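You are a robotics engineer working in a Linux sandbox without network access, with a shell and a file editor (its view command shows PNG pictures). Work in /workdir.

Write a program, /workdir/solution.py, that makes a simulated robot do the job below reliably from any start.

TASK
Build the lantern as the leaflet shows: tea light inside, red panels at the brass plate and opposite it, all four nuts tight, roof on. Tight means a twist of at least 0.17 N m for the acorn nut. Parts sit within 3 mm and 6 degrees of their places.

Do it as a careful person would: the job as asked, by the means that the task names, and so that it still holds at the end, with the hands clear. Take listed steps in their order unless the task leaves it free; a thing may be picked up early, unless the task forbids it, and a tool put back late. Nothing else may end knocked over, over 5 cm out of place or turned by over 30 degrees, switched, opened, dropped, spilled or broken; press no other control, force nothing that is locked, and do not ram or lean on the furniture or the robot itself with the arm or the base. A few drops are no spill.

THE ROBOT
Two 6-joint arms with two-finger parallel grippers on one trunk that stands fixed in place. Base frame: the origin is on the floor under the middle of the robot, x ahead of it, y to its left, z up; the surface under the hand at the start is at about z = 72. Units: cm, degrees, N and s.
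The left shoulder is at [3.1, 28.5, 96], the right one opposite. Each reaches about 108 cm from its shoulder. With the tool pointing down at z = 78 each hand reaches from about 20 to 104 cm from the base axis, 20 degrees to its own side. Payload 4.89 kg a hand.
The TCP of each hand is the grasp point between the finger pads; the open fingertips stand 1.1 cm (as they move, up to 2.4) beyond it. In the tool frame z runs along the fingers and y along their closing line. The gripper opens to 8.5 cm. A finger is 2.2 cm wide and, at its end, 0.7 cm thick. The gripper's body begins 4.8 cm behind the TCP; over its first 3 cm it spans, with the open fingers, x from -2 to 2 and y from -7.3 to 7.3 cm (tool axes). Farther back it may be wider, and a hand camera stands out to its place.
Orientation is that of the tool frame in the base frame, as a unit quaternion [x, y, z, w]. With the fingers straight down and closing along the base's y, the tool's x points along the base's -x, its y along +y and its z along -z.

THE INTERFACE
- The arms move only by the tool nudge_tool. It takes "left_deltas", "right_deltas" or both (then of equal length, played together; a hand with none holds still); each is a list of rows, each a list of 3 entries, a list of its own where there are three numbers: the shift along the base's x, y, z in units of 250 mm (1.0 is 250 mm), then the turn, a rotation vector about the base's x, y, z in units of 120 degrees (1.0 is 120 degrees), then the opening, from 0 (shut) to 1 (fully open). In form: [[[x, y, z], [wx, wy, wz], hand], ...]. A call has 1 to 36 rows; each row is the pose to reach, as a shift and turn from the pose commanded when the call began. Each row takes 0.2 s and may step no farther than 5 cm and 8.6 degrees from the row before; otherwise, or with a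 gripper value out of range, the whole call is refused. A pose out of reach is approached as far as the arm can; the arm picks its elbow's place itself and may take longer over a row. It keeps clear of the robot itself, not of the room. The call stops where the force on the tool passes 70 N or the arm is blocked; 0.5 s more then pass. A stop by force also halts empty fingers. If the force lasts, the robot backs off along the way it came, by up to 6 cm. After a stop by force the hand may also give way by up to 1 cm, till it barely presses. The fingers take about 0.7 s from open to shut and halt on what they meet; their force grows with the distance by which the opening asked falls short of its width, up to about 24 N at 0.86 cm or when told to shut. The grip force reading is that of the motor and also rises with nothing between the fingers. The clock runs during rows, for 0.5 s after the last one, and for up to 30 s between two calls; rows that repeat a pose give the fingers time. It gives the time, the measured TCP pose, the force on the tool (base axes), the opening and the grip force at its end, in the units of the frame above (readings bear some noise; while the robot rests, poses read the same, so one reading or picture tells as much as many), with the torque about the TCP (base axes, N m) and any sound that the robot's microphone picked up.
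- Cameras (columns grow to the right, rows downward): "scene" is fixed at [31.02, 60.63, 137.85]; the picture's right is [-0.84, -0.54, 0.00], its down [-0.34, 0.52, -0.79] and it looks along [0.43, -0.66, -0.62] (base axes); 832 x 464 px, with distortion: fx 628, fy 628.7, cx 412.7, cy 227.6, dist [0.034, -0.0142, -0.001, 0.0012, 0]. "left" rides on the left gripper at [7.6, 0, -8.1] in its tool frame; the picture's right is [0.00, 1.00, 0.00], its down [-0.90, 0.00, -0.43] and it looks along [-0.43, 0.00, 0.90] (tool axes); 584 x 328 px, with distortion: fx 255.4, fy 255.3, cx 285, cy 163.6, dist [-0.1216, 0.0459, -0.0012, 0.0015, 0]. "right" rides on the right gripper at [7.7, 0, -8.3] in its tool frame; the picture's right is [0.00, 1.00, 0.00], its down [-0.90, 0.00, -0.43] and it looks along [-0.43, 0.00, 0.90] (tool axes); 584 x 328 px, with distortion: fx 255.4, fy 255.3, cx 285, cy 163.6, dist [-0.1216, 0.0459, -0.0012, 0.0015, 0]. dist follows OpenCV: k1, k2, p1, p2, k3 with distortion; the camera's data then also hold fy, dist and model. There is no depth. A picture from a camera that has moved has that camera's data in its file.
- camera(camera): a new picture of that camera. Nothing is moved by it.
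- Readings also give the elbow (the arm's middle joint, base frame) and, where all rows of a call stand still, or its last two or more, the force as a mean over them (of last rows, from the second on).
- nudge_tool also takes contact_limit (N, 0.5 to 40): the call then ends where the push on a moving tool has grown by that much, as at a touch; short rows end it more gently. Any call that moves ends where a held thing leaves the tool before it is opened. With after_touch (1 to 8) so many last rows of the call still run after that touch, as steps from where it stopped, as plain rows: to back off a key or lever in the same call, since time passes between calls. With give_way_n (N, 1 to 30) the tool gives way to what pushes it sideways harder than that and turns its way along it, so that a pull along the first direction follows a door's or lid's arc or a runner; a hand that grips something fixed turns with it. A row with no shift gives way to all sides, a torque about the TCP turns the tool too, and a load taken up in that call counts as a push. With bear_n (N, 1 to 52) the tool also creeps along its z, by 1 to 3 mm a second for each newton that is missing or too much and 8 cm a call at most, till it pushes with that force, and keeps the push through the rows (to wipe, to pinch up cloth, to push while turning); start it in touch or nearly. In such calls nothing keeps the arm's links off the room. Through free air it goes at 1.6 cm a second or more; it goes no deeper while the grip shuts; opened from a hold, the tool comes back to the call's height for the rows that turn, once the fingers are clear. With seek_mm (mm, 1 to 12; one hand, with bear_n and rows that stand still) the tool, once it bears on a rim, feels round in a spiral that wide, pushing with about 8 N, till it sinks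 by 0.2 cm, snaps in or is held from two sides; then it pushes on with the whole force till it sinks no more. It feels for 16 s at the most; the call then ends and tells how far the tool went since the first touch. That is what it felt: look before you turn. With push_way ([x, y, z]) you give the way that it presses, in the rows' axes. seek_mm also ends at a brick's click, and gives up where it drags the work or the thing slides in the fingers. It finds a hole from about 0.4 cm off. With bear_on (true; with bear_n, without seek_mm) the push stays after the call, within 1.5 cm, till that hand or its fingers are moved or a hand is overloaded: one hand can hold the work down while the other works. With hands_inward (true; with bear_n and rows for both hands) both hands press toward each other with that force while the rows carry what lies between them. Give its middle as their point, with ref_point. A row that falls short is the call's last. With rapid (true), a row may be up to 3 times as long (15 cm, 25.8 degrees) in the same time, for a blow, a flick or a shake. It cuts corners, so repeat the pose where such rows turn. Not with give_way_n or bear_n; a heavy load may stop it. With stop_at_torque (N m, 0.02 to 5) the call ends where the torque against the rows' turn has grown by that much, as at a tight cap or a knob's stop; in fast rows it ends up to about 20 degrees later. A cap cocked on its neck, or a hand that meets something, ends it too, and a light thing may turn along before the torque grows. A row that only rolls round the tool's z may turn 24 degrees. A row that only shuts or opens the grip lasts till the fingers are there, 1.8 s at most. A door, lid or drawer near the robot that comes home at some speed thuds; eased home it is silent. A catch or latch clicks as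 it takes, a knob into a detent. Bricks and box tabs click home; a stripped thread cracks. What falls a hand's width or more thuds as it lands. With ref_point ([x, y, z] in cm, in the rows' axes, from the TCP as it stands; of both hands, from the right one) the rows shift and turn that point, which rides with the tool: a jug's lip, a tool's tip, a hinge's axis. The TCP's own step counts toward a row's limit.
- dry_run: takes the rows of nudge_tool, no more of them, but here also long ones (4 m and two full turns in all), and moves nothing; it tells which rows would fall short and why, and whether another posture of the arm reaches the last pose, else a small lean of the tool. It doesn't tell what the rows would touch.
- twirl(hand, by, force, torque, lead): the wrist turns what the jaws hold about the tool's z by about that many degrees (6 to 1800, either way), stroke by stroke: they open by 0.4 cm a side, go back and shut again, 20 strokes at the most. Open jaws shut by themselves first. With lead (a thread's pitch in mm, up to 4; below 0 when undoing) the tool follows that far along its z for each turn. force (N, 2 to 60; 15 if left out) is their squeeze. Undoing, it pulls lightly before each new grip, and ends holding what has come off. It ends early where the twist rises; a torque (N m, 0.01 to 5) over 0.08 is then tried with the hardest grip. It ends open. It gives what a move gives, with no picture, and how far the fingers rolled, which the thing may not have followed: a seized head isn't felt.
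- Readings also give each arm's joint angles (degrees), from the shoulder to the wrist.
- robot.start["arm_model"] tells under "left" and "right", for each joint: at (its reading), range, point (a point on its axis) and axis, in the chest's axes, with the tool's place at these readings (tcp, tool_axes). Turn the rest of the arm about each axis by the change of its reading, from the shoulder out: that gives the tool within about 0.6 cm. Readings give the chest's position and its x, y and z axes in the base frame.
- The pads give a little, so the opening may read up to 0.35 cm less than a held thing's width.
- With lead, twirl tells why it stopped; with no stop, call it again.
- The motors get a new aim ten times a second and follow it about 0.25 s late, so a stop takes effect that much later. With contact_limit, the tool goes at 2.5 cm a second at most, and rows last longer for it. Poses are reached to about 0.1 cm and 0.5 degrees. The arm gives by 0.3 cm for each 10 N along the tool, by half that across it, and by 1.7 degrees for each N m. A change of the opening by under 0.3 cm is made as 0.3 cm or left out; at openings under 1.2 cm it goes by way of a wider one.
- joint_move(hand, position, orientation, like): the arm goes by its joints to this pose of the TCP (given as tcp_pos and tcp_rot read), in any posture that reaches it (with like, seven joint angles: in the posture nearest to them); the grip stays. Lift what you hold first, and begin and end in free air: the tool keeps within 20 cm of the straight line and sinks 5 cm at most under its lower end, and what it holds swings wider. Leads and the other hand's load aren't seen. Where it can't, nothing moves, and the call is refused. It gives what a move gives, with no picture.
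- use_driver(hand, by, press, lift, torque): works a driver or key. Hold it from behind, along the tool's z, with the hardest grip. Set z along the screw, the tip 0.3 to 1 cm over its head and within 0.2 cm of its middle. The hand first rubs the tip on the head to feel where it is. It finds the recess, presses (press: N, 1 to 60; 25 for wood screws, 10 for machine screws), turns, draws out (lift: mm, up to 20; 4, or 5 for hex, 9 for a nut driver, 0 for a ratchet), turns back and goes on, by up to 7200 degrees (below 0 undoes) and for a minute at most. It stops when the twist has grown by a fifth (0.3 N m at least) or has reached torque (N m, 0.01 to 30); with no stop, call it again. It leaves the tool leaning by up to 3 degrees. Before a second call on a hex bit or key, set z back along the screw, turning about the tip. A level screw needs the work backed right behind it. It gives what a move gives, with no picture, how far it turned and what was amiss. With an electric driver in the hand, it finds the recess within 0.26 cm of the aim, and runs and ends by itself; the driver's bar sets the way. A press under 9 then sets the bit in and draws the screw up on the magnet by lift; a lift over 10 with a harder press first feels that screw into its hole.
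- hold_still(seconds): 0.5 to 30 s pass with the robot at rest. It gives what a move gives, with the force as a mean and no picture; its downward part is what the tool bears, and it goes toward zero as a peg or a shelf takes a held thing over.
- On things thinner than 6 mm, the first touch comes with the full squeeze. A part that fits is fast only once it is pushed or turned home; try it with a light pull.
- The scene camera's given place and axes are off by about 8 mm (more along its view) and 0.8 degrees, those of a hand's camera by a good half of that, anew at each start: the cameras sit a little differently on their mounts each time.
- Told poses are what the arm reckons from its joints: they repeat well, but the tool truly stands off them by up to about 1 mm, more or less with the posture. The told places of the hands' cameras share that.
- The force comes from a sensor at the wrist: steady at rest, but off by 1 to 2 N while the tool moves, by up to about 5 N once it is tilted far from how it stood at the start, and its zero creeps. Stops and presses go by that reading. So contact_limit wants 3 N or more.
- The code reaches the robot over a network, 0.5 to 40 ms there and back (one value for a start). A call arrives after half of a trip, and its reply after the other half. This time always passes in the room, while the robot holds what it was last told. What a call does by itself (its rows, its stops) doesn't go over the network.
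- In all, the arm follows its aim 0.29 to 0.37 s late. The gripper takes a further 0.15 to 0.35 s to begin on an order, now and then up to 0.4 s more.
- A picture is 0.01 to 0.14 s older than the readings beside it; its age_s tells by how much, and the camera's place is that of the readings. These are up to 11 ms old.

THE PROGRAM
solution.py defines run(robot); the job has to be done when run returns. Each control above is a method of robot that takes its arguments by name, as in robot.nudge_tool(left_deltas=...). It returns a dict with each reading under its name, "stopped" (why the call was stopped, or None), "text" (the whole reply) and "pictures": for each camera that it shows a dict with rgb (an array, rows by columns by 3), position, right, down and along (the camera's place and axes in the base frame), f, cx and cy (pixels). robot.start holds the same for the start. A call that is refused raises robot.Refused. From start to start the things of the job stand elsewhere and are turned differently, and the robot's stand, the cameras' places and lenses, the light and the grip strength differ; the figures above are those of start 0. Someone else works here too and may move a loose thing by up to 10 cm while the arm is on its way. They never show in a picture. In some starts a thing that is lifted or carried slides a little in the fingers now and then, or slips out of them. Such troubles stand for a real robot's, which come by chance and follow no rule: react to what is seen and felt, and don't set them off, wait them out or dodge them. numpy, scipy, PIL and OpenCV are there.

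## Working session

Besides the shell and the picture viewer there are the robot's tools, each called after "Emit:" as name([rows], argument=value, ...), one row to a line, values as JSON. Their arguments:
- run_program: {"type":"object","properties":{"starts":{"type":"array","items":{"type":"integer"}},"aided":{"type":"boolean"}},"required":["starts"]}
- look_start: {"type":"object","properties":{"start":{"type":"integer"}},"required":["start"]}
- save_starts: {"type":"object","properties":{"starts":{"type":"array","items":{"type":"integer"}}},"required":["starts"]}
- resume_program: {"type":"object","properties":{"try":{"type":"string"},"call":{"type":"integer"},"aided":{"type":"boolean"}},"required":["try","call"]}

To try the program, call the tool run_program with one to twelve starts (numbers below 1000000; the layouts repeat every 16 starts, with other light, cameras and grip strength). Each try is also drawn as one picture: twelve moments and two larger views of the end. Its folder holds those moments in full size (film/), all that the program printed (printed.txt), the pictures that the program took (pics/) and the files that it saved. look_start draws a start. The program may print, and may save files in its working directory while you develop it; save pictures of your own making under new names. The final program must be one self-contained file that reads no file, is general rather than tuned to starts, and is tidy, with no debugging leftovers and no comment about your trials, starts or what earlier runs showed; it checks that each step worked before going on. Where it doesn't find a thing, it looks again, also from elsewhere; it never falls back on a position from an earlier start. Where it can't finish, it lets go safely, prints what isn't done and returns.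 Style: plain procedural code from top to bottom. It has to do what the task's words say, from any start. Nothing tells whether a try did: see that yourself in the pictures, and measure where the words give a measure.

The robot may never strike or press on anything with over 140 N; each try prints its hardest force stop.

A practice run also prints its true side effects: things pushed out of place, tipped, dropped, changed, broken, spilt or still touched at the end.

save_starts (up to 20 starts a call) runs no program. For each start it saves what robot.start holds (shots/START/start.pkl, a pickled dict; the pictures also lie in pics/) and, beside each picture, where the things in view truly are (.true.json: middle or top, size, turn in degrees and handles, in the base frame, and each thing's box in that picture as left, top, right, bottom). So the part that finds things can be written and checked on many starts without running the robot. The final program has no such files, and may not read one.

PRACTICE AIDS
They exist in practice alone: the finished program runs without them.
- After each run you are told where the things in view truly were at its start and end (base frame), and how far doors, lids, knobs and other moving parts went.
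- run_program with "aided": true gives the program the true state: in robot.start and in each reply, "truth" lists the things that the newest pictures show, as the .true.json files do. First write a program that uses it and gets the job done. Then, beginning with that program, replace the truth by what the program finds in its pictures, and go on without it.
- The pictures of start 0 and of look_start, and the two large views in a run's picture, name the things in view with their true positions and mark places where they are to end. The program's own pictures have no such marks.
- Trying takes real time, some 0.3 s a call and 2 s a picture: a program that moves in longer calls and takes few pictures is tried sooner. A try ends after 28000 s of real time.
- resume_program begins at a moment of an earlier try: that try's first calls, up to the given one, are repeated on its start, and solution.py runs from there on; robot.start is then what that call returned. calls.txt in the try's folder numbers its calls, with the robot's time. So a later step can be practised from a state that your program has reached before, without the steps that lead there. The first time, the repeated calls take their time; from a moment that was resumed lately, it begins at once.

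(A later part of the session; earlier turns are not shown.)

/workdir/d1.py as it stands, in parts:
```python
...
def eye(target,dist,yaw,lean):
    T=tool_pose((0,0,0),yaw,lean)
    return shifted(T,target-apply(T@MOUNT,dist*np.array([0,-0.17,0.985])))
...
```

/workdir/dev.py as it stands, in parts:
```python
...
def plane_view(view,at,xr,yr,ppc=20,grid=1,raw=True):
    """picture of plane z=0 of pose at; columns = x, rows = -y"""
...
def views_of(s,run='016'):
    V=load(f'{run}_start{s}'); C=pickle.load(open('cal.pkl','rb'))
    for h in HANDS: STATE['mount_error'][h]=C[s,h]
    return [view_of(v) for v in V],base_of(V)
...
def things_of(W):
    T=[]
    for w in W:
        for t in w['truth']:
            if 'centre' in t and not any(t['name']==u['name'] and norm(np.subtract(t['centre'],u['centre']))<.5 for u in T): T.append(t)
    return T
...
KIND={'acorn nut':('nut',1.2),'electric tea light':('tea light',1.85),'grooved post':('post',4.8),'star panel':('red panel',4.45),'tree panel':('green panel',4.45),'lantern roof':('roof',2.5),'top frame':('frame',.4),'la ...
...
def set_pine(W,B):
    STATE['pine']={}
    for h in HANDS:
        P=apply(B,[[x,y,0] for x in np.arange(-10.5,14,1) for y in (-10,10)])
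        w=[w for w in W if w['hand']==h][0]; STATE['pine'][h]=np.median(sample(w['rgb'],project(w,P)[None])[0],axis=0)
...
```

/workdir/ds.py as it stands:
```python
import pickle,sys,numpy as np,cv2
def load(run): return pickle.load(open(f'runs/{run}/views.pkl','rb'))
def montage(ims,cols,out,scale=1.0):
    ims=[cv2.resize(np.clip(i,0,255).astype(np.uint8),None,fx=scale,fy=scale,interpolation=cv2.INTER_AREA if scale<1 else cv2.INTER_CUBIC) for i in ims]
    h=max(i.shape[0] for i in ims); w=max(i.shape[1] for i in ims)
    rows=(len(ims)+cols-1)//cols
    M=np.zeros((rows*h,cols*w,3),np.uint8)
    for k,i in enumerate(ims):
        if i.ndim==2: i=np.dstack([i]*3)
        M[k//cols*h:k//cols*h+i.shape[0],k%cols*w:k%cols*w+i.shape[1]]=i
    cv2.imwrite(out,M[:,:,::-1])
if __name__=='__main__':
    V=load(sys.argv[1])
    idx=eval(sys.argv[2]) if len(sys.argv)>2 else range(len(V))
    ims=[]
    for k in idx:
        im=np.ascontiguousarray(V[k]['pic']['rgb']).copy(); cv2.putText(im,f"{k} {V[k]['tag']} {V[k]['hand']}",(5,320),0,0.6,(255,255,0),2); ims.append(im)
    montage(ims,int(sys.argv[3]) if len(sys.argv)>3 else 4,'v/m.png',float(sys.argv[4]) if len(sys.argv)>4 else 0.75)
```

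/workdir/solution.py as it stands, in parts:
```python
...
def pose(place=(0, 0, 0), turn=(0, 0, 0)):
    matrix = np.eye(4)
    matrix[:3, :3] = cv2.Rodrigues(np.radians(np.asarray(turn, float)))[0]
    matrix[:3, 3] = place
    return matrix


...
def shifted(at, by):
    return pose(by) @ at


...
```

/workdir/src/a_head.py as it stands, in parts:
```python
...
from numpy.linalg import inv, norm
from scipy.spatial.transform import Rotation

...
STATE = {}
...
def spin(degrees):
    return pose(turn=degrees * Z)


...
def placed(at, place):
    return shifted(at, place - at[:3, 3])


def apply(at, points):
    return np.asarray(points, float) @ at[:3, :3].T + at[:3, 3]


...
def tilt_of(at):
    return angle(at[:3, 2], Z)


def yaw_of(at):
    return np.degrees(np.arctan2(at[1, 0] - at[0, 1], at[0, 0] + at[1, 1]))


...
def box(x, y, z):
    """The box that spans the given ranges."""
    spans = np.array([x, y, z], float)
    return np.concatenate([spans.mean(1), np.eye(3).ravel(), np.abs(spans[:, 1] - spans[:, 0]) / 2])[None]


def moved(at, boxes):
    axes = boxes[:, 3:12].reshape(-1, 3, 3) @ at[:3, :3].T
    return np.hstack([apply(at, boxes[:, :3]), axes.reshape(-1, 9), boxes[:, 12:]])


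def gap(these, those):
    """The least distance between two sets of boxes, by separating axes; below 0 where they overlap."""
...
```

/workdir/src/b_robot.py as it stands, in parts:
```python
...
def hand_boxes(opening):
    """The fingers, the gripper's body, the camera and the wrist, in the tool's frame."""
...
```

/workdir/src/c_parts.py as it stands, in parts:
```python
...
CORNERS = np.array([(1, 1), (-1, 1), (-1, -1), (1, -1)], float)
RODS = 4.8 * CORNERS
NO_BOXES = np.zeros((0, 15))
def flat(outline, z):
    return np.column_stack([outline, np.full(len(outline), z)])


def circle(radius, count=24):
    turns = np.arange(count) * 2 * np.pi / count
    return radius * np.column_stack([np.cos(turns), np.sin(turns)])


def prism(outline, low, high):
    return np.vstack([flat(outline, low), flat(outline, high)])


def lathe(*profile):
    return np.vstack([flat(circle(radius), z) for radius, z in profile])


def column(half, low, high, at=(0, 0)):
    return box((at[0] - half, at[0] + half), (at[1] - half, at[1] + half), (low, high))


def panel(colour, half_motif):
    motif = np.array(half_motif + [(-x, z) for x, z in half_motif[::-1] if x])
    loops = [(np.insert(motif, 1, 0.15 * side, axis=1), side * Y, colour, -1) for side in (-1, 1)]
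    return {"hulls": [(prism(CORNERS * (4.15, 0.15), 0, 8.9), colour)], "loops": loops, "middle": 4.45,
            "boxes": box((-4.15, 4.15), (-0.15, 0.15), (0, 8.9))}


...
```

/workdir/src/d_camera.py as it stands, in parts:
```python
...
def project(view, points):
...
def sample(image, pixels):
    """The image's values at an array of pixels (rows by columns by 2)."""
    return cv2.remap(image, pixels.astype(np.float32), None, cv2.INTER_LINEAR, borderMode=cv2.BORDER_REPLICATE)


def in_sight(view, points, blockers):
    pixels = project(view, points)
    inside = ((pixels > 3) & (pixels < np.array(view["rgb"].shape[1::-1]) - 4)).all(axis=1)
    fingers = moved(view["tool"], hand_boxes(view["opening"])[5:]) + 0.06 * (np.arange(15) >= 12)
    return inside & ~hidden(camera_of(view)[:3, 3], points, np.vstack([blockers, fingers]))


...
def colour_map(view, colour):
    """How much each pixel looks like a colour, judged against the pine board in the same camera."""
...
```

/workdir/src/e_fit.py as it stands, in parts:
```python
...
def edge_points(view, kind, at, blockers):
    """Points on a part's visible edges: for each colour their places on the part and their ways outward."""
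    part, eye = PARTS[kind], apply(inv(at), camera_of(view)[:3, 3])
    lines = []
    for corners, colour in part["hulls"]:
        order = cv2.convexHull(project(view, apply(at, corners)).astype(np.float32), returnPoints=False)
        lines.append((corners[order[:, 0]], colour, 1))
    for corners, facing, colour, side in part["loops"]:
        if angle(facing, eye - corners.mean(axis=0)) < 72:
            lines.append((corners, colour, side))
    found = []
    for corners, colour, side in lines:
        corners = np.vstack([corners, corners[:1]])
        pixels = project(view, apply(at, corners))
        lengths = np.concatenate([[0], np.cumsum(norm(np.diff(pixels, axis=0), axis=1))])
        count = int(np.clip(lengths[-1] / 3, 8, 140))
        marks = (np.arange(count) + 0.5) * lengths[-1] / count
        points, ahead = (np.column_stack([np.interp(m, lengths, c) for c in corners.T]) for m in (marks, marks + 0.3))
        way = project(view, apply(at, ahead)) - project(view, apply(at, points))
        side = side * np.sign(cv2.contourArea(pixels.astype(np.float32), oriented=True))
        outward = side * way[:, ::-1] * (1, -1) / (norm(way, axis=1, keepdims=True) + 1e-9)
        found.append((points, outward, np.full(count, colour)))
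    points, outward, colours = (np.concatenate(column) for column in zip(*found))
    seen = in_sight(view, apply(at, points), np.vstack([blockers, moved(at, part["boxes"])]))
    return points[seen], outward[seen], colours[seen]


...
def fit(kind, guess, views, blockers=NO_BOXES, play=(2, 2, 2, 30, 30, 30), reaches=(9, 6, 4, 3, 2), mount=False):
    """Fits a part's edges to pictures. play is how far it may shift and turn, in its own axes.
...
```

View /workdir/v/m.png

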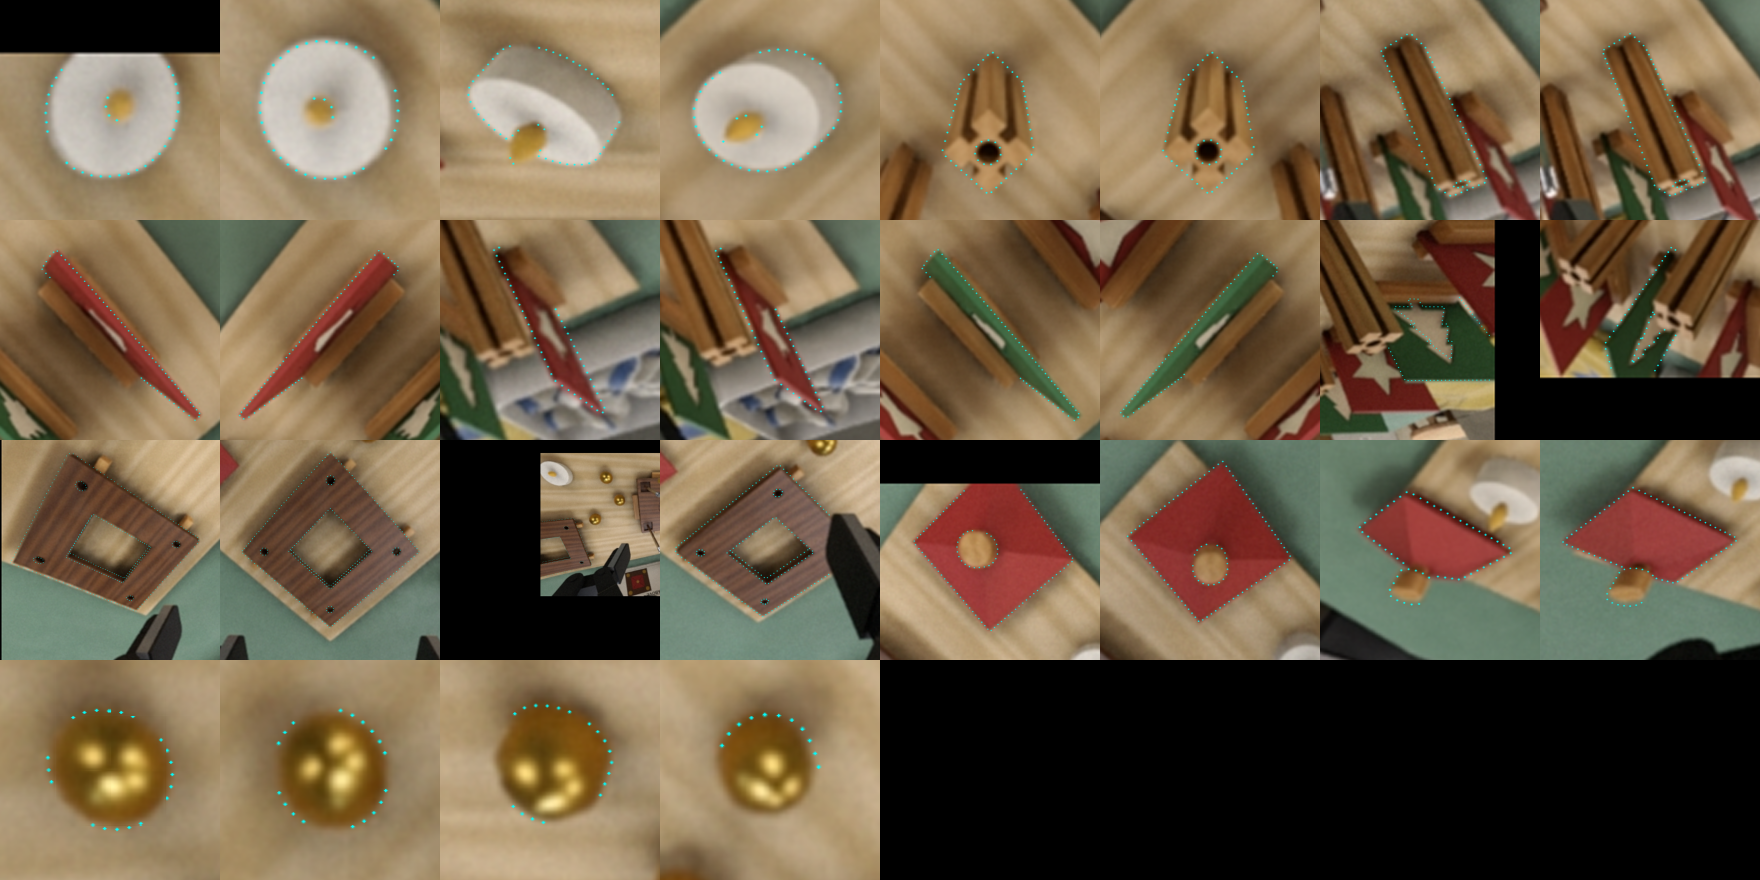

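```bash
cd /workdir; ls -ld --time-style=full-iso runs/016_*/views.pkl runs/016_*/solution.py | awk '{print $7,$9}'
cat > t4.py <<'EOF'
exec(open('dev.py').read())
W,B=views_of(0)
ims=[cv2.hconcat([plane_view(W[1],B@pose(turn=-90*Z)@pose((0,0,-.9)),(-45,50),(-45,24),9,5),plane_view(W[24],B@pose(turn=-90*Z),(-55,40),(-30,39),9,5)])]
XZ=pose(turn=90*X)
r=[]
for w,y in ((W[3],15),(W[8],-15),(W[27],15)):
    r.append(plane_view(w,shifted(B,(0,y,0))@XZ,(10,42),(-3,30),17,2))
ims.append(cv2.hconcat(r))
montage(ims,1,'v/m.png')
EOF
python3 t4.py
```

```text
18:53:55.452592625 runs/016_start0/solution.py
18:56:27.540625007 runs/016_start0/views.pkl
18:53:54.907635735 runs/016_start12/solution.py
18:56:31.084625157 runs/016_start12/views.pkl
18:53:24.642677728 runs/016_start13/solution.py
18:55:58.056623764 runs/016_start13/views.pkl
18:53:25.714378695 runs/016_start4/solution.py
18:56:00.180623853 runs/016_start4/views.pkl
18:53:25.679048929 runs/016_start7/solution.py
18:56:00.348623860 runs/016_start7/views.pkl
18:53:26.199591902 runs/016_start8/solution.py
18:56:03.748624004 runs/016_start8/views.pkl
```

View /workdir/v/m.png

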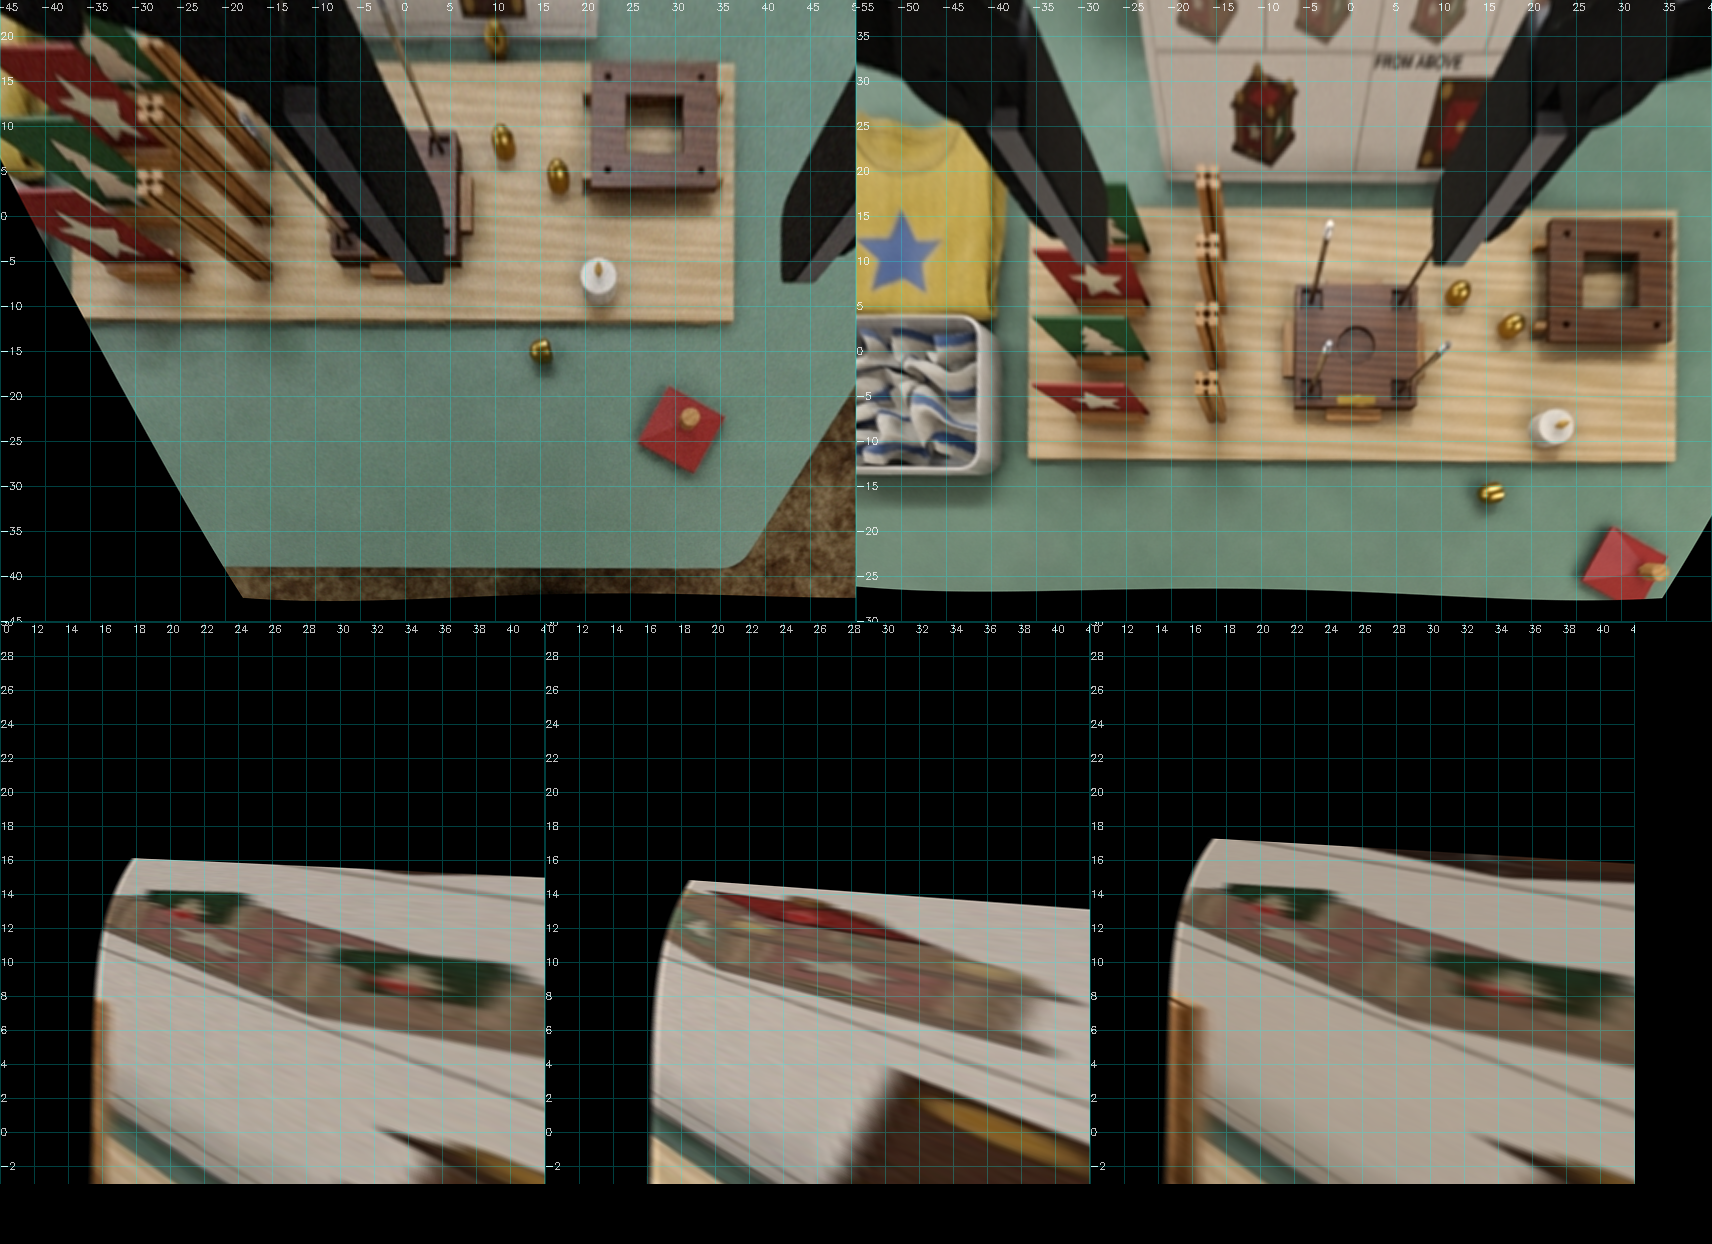

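```bash
cd /workdir && cat > t4.py <<'EOF'
exec(open('dev.py').read())
for s in (0,12,13):
    W,B=views_of(s); vs=[w for w in W if w['tag']=='cal' and w['hand']=='right']
    g=np.array([(0,y,z) for y in np.arange(-18,18,.3) for z in np.arange(2,25,.3)])
    best=[]
    for lean in range(5,65,2):
        for x0 in np.arange(17.5,22,.25):
            P=apply(B@pose((x0,0,0),lean*Y),g); I=[np.where(in_sight(w,P[::3],NO_BOXES),sample(w['rgb'],project(w,P[::3])[None])[0,:,1],np.nan) for w in vs]
            c=[]
            for a,b in itertools.combinations(I,2):
                ok=~np.isnan(a+b)
                if ok.sum()>500: c.append(np.corrcoef(a[ok],b[ok])[0,1])
            best.append((np.mean(c),lean,x0))
    print(s,sorted(best)[-3:])
    if s==0:
        _,lean,x0=max(best); YZ=np.eye(4); YZ[:3,:3]=np.array([-Y,Z,-X]).T
        montage([plane_view(w,B@pose((x0,0,0),lean*Y)@YZ,(-25,25),(-4,48),8,4) for w in (vs[0],vs[1],vs[4],vs[5])],4,'v/m.png')
EOF
timeout 500 python3 t4.py
```

```text
0 [(np.float64(0.9579075867202528), 31, np.float64(19.25)), (np.float64(0.9616109464456364), 31, np.float64(19.5)), (np.float64(0.9620515116694501), 29, np.float64(19.75))]
12 [(np.float64(0.9647674722552669), 29, np.float64(20.0)), (np.float64(0.9648817760247761), 29, np.float64(19.75)), (np.float64(0.9661674291899777), 31, np.float64(19.5))]
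13 [(np.float64(0.9102048771269076), 31, np.float64(19.25)), (np.float64(0.914082978778179), 29, np.float64(19.75)), (np.float64(0.914681646141849), 31, np.float64(19.5))]
```

View /workdir/v/m.png

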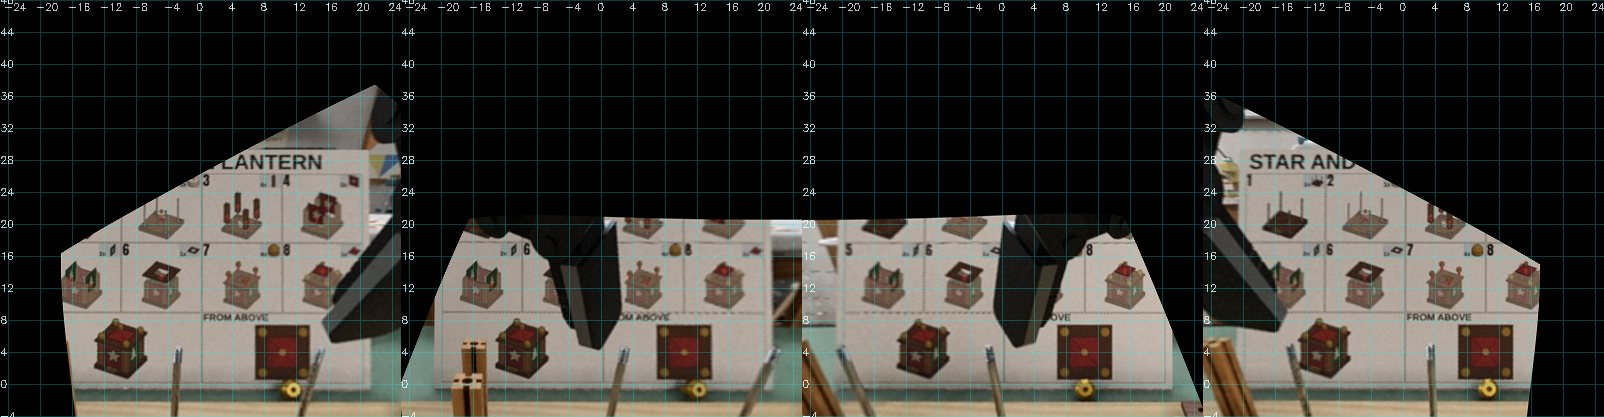

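```bash
cd /workdir
python3 - <<'EOF'
s=open('src/c_parts.py').read()
s=s[:s.index('def panel(')]+'''def drum(radius, low, high):
    bar = box((-radius, radius), (-0.38 * radius, 0.38 * radius), (low, high))
    return np.vstack([moved(spin(turn), bar) for turn in (0, 45, 90, 135)])


def four_times(boxes):
    return np.vstack([moved(spin(turn), boxes) for turn in (0, 90, 180, 270)])


def panel(colour, half_motif):
    motif = np.array(half_motif + [(-x, z) for x, z in half_motif[::-1] if x])
    return {"hulls": [(prism(CORNERS * (4.15, 0.15), 0, 8.9), colour)],
            "loops": [(np.insert(motif, 1, 0.15 * side, axis=1), side * Y, colour, -1) for side in (-1, 1)],
            "boxes": box((-4.15, 4.15), (-0.15, 0.15), (0, 8.9)), "shades": NO_BOXES, "middle": 4.45, "period": 180}


# A part is seen by the edges of convex hulls and of flat loops. A loop faces one way and has its colour inside (1)
# or around it (-1). The boxes enclose the part, and the shades hide its own edges. The part looks the same after
# a turn by its period, which is 0 if it is round.
FRAME_BARS = four_times(box((3, 6.5), (-6.5, 6.5), (0, 0.8)))
PARTS = {
    "base": {
        "hulls": [(prism(6.5 * CORNERS, 0, 1.8), "walnut")]
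        + [(prism(rod + circle(0.3, 12), 11.3, 12.3), "steel") for rod in RODS],
        "loops": [], "boxes": column(6.5, 0, 1.8), "middle": 0.9, "period": 90,
        "shades": four_times(np.vstack([box((6.5, 7.8), (-3.1, 3.1), (0, 1.15)), column(0.3, 1.8, 11, RODS[0])]))},
    "tea light": {
        "hulls": [(lathe((1.83, 0), (1.85, 1.85)), "white"), (lathe((0.25, 2), (0.4, 2.7), (0.06, 3.7)), "amber")],
        "loops": [], "boxes": np.vstack([drum(1.85, 0, 1.85), column(0.35, 1.85, 3.7)]),
        "shades": np.vstack([drum(1.6, 0.1, 1.75), column(0.22, 1.85, 3.4)]), "middle": 0.95, "period": 0},
    "post": {
        "hulls": [(prism(CORNERS, 0, 9.6), "wood")],
        "loops": [(flat(circle(0.37), z), side * Z, "dark", 1) for z, side in ((0, -1), (9.6, 1))],
        "boxes": column(1, 0, 9.6), "shades": NO_BOXES, "middle": 4.8, "period": 90},
    "red panel": panel("red", [(0, 7.3), (0.72, 5.33), (2.65, 5.25), (1.25, 3.95), (1.7, 1.95), (0, 3.05)]),
    "green panel": panel("green", [(0, 7.35), (1.1, 5.6), (0.65, 5.6), (1.7, 3.95), (1.15, 3.95), (2.35, 2.15),
                                   (0.45, 2.15), (0.45, 1.3)]),
    "frame": {
        "hulls": [(prism(6.5 * CORNERS, 0, 0.8), "walnut")],
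        "loops": [(flat(3 * CORNERS, z), side * Z, "walnut", -1) for z in (0, 0.8) for side in (-1, 1)]
        + [(flat(rod + circle(0.38), z), side * Z, "dark", 1) for rod in RODS for z, side in ((0, -1), (0.8, 1))],
        "boxes": FRAME_BARS, "shades": FRAME_BARS, "middle": 0.4, "period": 90},
    "nut": {
        "hulls": [(lathe((0.8, 0), (1.2, 0.4), (1.2, 1.2), (1.11, 1.66), (0.85, 2.05), (0.46, 2.31), (0, 2.4)), "brass")],
        "loops": [(flat(circle(0.33), 0), -Z, "dark", 1)],
        "boxes": np.vstack([drum(1.2, 0.3, 1.7), drum(0.8, 0, 2.3)]), "shades": NO_BOXES, "middle": 1.2, "period": 0},
    "roof": {
        "hulls": [(np.vstack([prism(3.5 * CORNERS, 0.55, 0.85), flat(0.4 * CORNERS, 3)]), "red"),
                  (lathe((0.87, 3.55), (0.87, 4.9)), "wood")],
        "loops": [], "shades": np.vstack([column(2.0, 0, 1.7), column(0.55, 1.7, 4.8)]), "middle": 1.2, "period": 90,
        "boxes": np.vstack([column(2.9, 0, 0.55), column(3.5, 0.55, 1.1), column(2.4, 1.1, 2), column(1.1, 2, 2.8),
                            drum(0.87, 2.8, 4.9)])},
}

# Where the parts belong, in the leaflet's order and in the frame of the base, whose brass plate is on its -x side.
SLOTS = {
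    "tea light": [pose(1.2 * Z)],
    "post": [pose((*rod, 1.2)) for rod in RODS],
    "red panel": [spin(turn) @ pose((0, 4.8, 1.8)) for turn in (90, 270)],
    "green panel": [spin(turn) @ pose((0, 4.8, 1.8)) for turn in (0, 180)],
    "frame": [pose(10.8 * Z)],
    "nut": [pose((*rod, 11.6)) for rod in RODS],
    "roof": [pose(11.05 * Z)],
}

# The work board with its holders and what stands round it, seen from the middle of the base's foot.
ROWS = (-7, -1, 5, 11)
PINS = np.vstack([column(0.3, 0, 3, (x, 15)) for x in ROWS] + [column(0.3, 1.8, 12.3, rod) for rod in RODS])
BENCH = np.vstack(
    [box((-39, 45), (-48, 70), (-9, -0.9)), box((-12.1, 15.9), (-36, 36), (-5, 0)), column(6.5, 0, 1.8),
     four_times(box((6.5, 7.7), (-3, 3), (0, 1))), box((-16, 30), (38.5, 70), (-1, 6)),
     moved(pose(19.6 * X, 30 * Y), box((0, 8), (-21, 21), (-2, 30)))]
    + [box((x + 0.2 * side, x + 1.2 * side), (23, 30), (0, 1.2)) for x in ROWS for side in (-1, 1)]
    + [box((x - 0.6, x + 0.6), (-35, -19), (0, 1.2)) for x in (2.4, 11.6)])


def middle_of(kind, at):
    return apply(at, PARTS[kind]["middle"] * Z)


def boxes_of(thing):
    return moved(thing["at"], PARTS[thing["kind"]]["boxes"])


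def obstacles(but=None, pins=True):
    """The boxes of the bench and of all known things but one."""
    fixed = moved(STATE["bench"], np.vstack([BENCH, PINS]) if pins else BENCH)
    return np.vstack([fixed] + [boxes_of(thing) for thing in STATE["things"] if thing is not but])


'''
open('src/c_parts.py','w').write(s)
s=open('src/e_fit.py').read()
s=s.replace('moved(at, part["boxes"])','moved(at, part["shades"])')
open('src/e_fit.py','w').write(s)
s=open('src/a_head.py').read()
s=s.replace("from scipy.spatial.transform import Rotation","from scipy.ndimage import maximum_filter\nfrom scipy.spatial.transform import Rotation")
open('src/a_head.py','w').write(s)
EOF
cat > src/f_search.py <<'EOF'
# ------------------------------------------------------------------------------------- searching for parts

CELL = 0.5
REGION = ((-46, 30), (-54, 48), (-8, 20))


def colour_volume(views, colour):
    """For each cell of the space over the bench, how many of the pictures show a colour there."""
    cells = np.stack(np.meshgrid(*(np.arange(*span, CELL) for span in REGION), indexing="ij"), axis=-1)
    points, sums = apply(STATE["bench"], cells.reshape(-1, 3)), 0
    for view in views:
        clear = np.pad(np.ones(np.array(view["rgb"].shape[:2]) - 2, np.float32), 1)
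        for row in moved(view["tool"], hand_boxes(view["opening"])[5:]):
            corners = row[:3] + prism(CORNERS, -1, 1) * row[12:] @ row[3:12].reshape(3, 3)
            cv2.fillConvexPoly(clear, cv2.convexHull(project(view, corners).astype(np.int32)), 0)
        pixels = project(view, points).reshape(len(cells), -1, 2)
        sums = sums + sample(np.dstack([clear * colour_map(view, colour), clear]), pixels)
    return (sums[..., 0] / np.maximum(sums[..., 1], 2)).reshape(cells.shape[:3])


def attitudes(kind, upright):
    """The ways a part may be turned, as closely spaced as its size and shape call for."""
    period, length = PARTS[kind]["period"], np.ptp(PARTS[kind]["hulls"][0][0], axis=0).max()
    step = 90 / round(length / 1.6)
    turns = [spin(turn) for turn in np.arange(0, period or 1, step * 0.7)]
    if upright or kind == "nut":
        return turns
    ways = [spin(heading) @ pose(turn=tilt * X) for tilt in np.arange(0, 181 if kind == "roof" else 91, step)
            for heading in np.linspace(0, 360, 1 + int(360 / step * np.sin(np.radians(tilt))), endpoint=False)]
    if "panel" in kind:
        return [way @ turn @ pose(turn=90 * X) for way in ways for turn in turns[:len(turns) // 2:2]]
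    return [way @ turn for way in ways for turn in (turns[:1] if kind == "post" else turns[::2])]


def likely_poses(kind, views, upright, count):
    """Poses at which a part would be filled with its colour and have none of it round it."""
    corners, colour = PARTS[kind]["hulls"][0]
    volume, half = colour_volume(views, colour), np.ptp(corners, axis=0) / 2
    grid = np.array(list(itertools.product((-1, -0.4, 0.4, 1), (-1, -0.4, 0.4, 1), (-1, 0, 1))))
    inner, outer = grid * half * 0.7, grid[np.abs(grid).max(axis=1) == 1] * (half + 0.9)
    if kind == "frame":
        window = np.abs(inner).max(axis=1) < 3
        inner, outer = inner[~window], np.vstack([outer, inner[window]])
    margin, turns = np.array([16, 16, 15]), attitudes(kind, upright)
    size = np.array(volume.shape) - 2 * margin
    best, which = np.zeros(size, np.float32), np.zeros(size, int)
    for index, turn in enumerate(turns):
        score = np.zeros(size, np.float32)
        for points, weight in ((inner, 1.0), (outer, -0.9)):
            offsets = np.clip(np.round(apply(turn, points) / CELL).astype(int), -margin, margin) + margin
            score += weight / len(points) * sum(volume[i:i + size[0], j:j + size[1], k:k + size[2]] for i, j, k in offsets)
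        which[score > best], best = index, np.maximum(score, best)
    peaks = np.argwhere((best == maximum_filter(best, 5)) & (best > 0.12))
    poses = []
    for cell in sorted(map(tuple, peaks), key=lambda cell: -best[cell]):
        place = np.array(REGION)[:, 0] + (cell + margin) * CELL
        at = STATE["bench"] @ placed(turns[which[cell]], place) @ pose(-PARTS[kind]["middle"] * Z)
        if len(poses) < count and (kind == "base" or fits_in(kind, at, 1.0)):
            poses.append(at)
    return poses


def fits_in(kind, at, slack, thing=None):
    """Whether a part could rest there: it touches something, and is not inside it."""
    return -slack < gap(moved(at, PARTS[kind]["boxes"]), obstacles(thing, pins=False)) < 3 * slack


def look_alikes(kind, at):
    """Poses that a part's rough shape doesn't tell from this one."""
    if kind == "nut":
        return [placed(STATE["bench"], middle_of(kind, at)) @ spin(heading) @ pose(turn=tilt * X) @ pose(-1.2 * Z)
                for tilt, count in ((0, 1), (45, 6), (90, 10), (125, 8), (180, 1))
                for heading in np.arange(count) * 360 / count]
    turns = {"tea light": [0 * X, 180 * X], "post": [0 * Z, 30 * Z, 60 * Z], "roof": [0 * Z, 30 * Z, 60 * Z]}
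    middle = pose(PARTS[kind]["middle"] * Z)
    return [at @ middle @ pose(turn=turn) @ inv(middle)
            for turn in turns.get(kind, [k * 90 * Y for k in range(4 if "panel" in kind else 1)])]


def best_fit(kind, guess, views, thing=None):
    blockers = obstacles(thing)
    blockers = blockers[[gap(row[None], moved(guess, PARTS[kind]["boxes"])) > -0.15 for row in blockers]]
    return max((fit(kind, at, views, blockers) for at in look_alikes(kind, guess)), key=lambda result: result[1])


def search(kind, views, upright):
    """Adds the parts of a kind that the pictures show to the known things, till there are enough."""
    missing = len(SLOTS[kind]) - sum(thing["kind"] == kind for thing in STATE["things"])
    if not missing:
        return
    found = [best_fit(kind, at, views) for at in likely_poses(kind, views, upright, missing + 4)]
    for at, share in sorted(found, key=lambda result: -result[1]):
        if missing and share > 0.42 and fits_in(kind, at, 0.5):
            STATE["things"].append({"kind": kind, "at": at, "slot": None})
            missing -= 1


EOF
cat > t6.py <<'EOF'
exec(open('dev.py').read())
for s in map(int,sys.argv[1:]):
    W,B=views_of(s); set_pine(W,B); T=[t for t in things_of(W) if t['name'] in KIND]
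    vs=[w for w in W if w['tag'] in('first','over')]
    STATE['bench']=pose((76,0,72.9)); STATE['things']=[]
    t=time.time(); P=likely_poses('base',vs,True,4)
    print(s,'base',[((a-B)[:3,3].round(1).tolist(),round(yaw_of(a)),round(fit('base',a,vs)[1],2)) for a in P],round(time.time()-t,1))
    STATE['bench']=B
    for kind in ('frame','red panel','green panel','post','roof','tea light','nut'):
        t=time.time(); P=likely_poses(kind,vs,True,len(SLOTS[kind])+4); t1=time.time()-t
        out=[]
        for a in P:
            at,q=best_fit(kind,a,vs)
            d,u=min(((norm(apply(at,KIND[u['name']][1]*Z)-u['centre']),u) for u in T if KIND[u['name']][0]==kind),key=lambda x:x[0])
            out.append(f"{q:.2f}{'' if fits_in(kind,at,.5) else 'x'}:{d:.1f}/{tilt_of(at):.0f}({u['tilt']})")
        search(kind,vs,True)
        print('  ',kind,' '.join(out),f'{t1:.1f}s {time.time()-t:.1f}s')
EOF
python3 t6.py 0 4 12
```

```text
0 base [([-1.0, 0.2, 2.6], 0, np.float64(0.81)), ([5.5, -26.8, 1.6], 0, np.float64(0.56)), ([0.5, -23.8, 10.1], 0, np.float64(0.13)), ([-1.5, -25.8, 9.6], 0, np.float64(0.13))] 1.0
   frame 0.70:0.3/0(0) 0.44x:27.5/5(0) 0.17x:30.9/14(0) 0.11:41.6/6(0) 0.29x:9.7/12(0) 0.7s 2.0s
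   red panel 0.59x:0.3/5(0) 0.75:0.3/0(0) 0.22:1.8/100(0) 0.20x:4.7/2(0) 0.14x:5.8/177(0) 0.25:2.1/89(0) 0.8s 3.2s
   green panel 0.68:0.2/4(0) 0.53:0.2/3(0) 0.29x:3.2/180(0) 0.21x:3.7/145(0) 0.22:2.3/2(0) 0.25x:5.1/14(0) 0.8s 2.9s
   post 0.68:0.2/0(0) 0.28:63.5/10(0) 0.16:48.8/19(0) 0.26x:48.5/15(0) 0.14:3.0/10(0) 0.11x:25.2/16(0) 0.28:63.4/6(0) 0.19:9.5/19(0) 0.7s 2.7s
   roof 0.80:0.3/1(0) 0.25:63.6/21(0) 0.22:60.6/35(0) 0.30:58.6/10(0) 0.19x:63.8/20(0) 0.6s 2.1s
   tea light 0.81x:1.8/178(0) 0.17:32.2/171(0) 0.27x:29.2/178(0) 0.16:33.5/173(0) 0.35x:34.6/165(0) 0.5s 1.6s
   nut 0.82:0.3/88(90) 0.23:49.5/50(0) 0.70:0.8/91(123) 0.22:49.4/8(0) 0.32x:50.4/123(0) 0.79:0.5/91(0) 0.21x:47.8/92(0) 0.21:48.4/38(123) 0.7s 11.6s
4 base [([-0.5, -0.3, 2.1], 0, np.float64(0.83)), ([5.5, -26.8, 1.6], 0, np.float64(0.56)), ([4.5, -26.3, 3.1], 0, np.float64(0.56)), ([4.0, -22.8, 4.1], 0, np.float64(0.56))] 1.0
   frame 0.79:0.1/0(0) 0.45x:27.8/8(0) 0.16x:22.8/11(0) 0.13x:30.9/8(0) 0.25x:9.4/13(0) 0.7s 2.1s
   red panel 0.25:54.6/176(0) 0.63x:0.3/5(0) 0.77:0.3/0(0) 0.18x:3.8/13(0) 0.46:0.8/87(0) 0.28:5.3/18(0) 0.8s 3.3s
   green panel 0.70:0.1/3(0) 0.65:0.1/4(0) 0.42:1.3/2(0) 0.24x:5.1/7(0) 0.40:1.3/4(0) 0.22x:3.1/74(0) 0.8s 3.2s
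   post 0.60:0.3/1(0) 0.44:0.5/7(0) 0.38x:14.6/10(0) 0.28x:8.8/6(0) 0.23x:7.1/11(0) 0.13x:46.7/18(0) 0.26:26.4/15(0) 0.14x:26.9/22(0) 0.6s 3.0s
   roof 0.86:0.2/9(10) 0.30:56.9/10(10) 0.16x:55.7/21(10) 0.14x:55.8/28(10) 0.43x:60.8/14(10) 0.6s 2.4s
   tea light 0.85:0.1/26(25) 0.14:36.6/174(25) 0.31x:59.0/170(25) 0.26:57.2/159(25) 0.24x:58.4/156(25) 0.5s 1.8s
   nut 0.90:0.1/5(0) 0.87:0.1/3(0) 0.87:0.0/4(0) 0.27x:51.5/45(0) 0.24x:49.3/95(0) 0.24x:52.0/134(0) 0.17:48.7/41(0) 0.19x:48.5/41(0) 0.6s 11.7s
12 base [([-0.5, -0.8, 1.1], 0, np.float64(0.76)), ([5.5, -27.8, 1.6], 0, np.float64(0.57)), ([2.5, -27.3, 5.1], 0, np.float64(0.51)), ([7.0, -28.8, -1.4], 0, np.float64(0.54))] 1.0
   frame 0.76:0.3/0(0) 0.53x:27.7/5(0) 0.44x:27.6/6(0) 0.35x:27.5/5(0) 0.42x:9.4/21(0) 0.7s 2.0s
   red panel 0.70:0.3/0(0) 0.65:0.3/1(0) 0.22x:3.3/67(0) 0.27x:1.7/119(0) 0.25x:3.5/95(0) 0.69:0.3/1(0) 0.8s 3.2s
   green panel 0.62:0.3/3(0) 0.55x:0.4/3(0) 0.30:2.7/179(0) 0.30x:2.9/178(0) 0.20x:5.7/10(0) 0.15:3.2/168(0) 0.7s 3.0s
   post 0.59:0.5/0(0) 0.56:0.4/1(0) 0.26:64.2/11(0) 0.28x:9.0/18(0) 0.36:25.3/26(0) 0.26:63.1/3(0) 0.17x:6.6/6(0) 0.25x:14.2/9(0) 0.8s 2.8s
   roof 0.85:0.2/2(0) 0.33:56.8/21(0) 0.20:54.8/19(0) 0.16:62.4/27(0) 0.14x:50.8/29(0) 0.7s 2.3s
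   tea light 0.82x:1.7/172(0) 0.15x:47.5/167(0) 0.15:54.6/7(0) 0.19x:40.8/178(0) 0.20x:39.9/149(0) 0.6s 1.7s
   nut 0.84:0.1/5(0) 0.78:0.3/4(0) 0.83:0.2/5(0) 0.85:0.2/2(0) 0.27x:49.4/95(0) 0.31x:49.0/89(0) 0.29x:48.9/88(0) 0.22:50.5/130(0) 0.6s 11.6s
```

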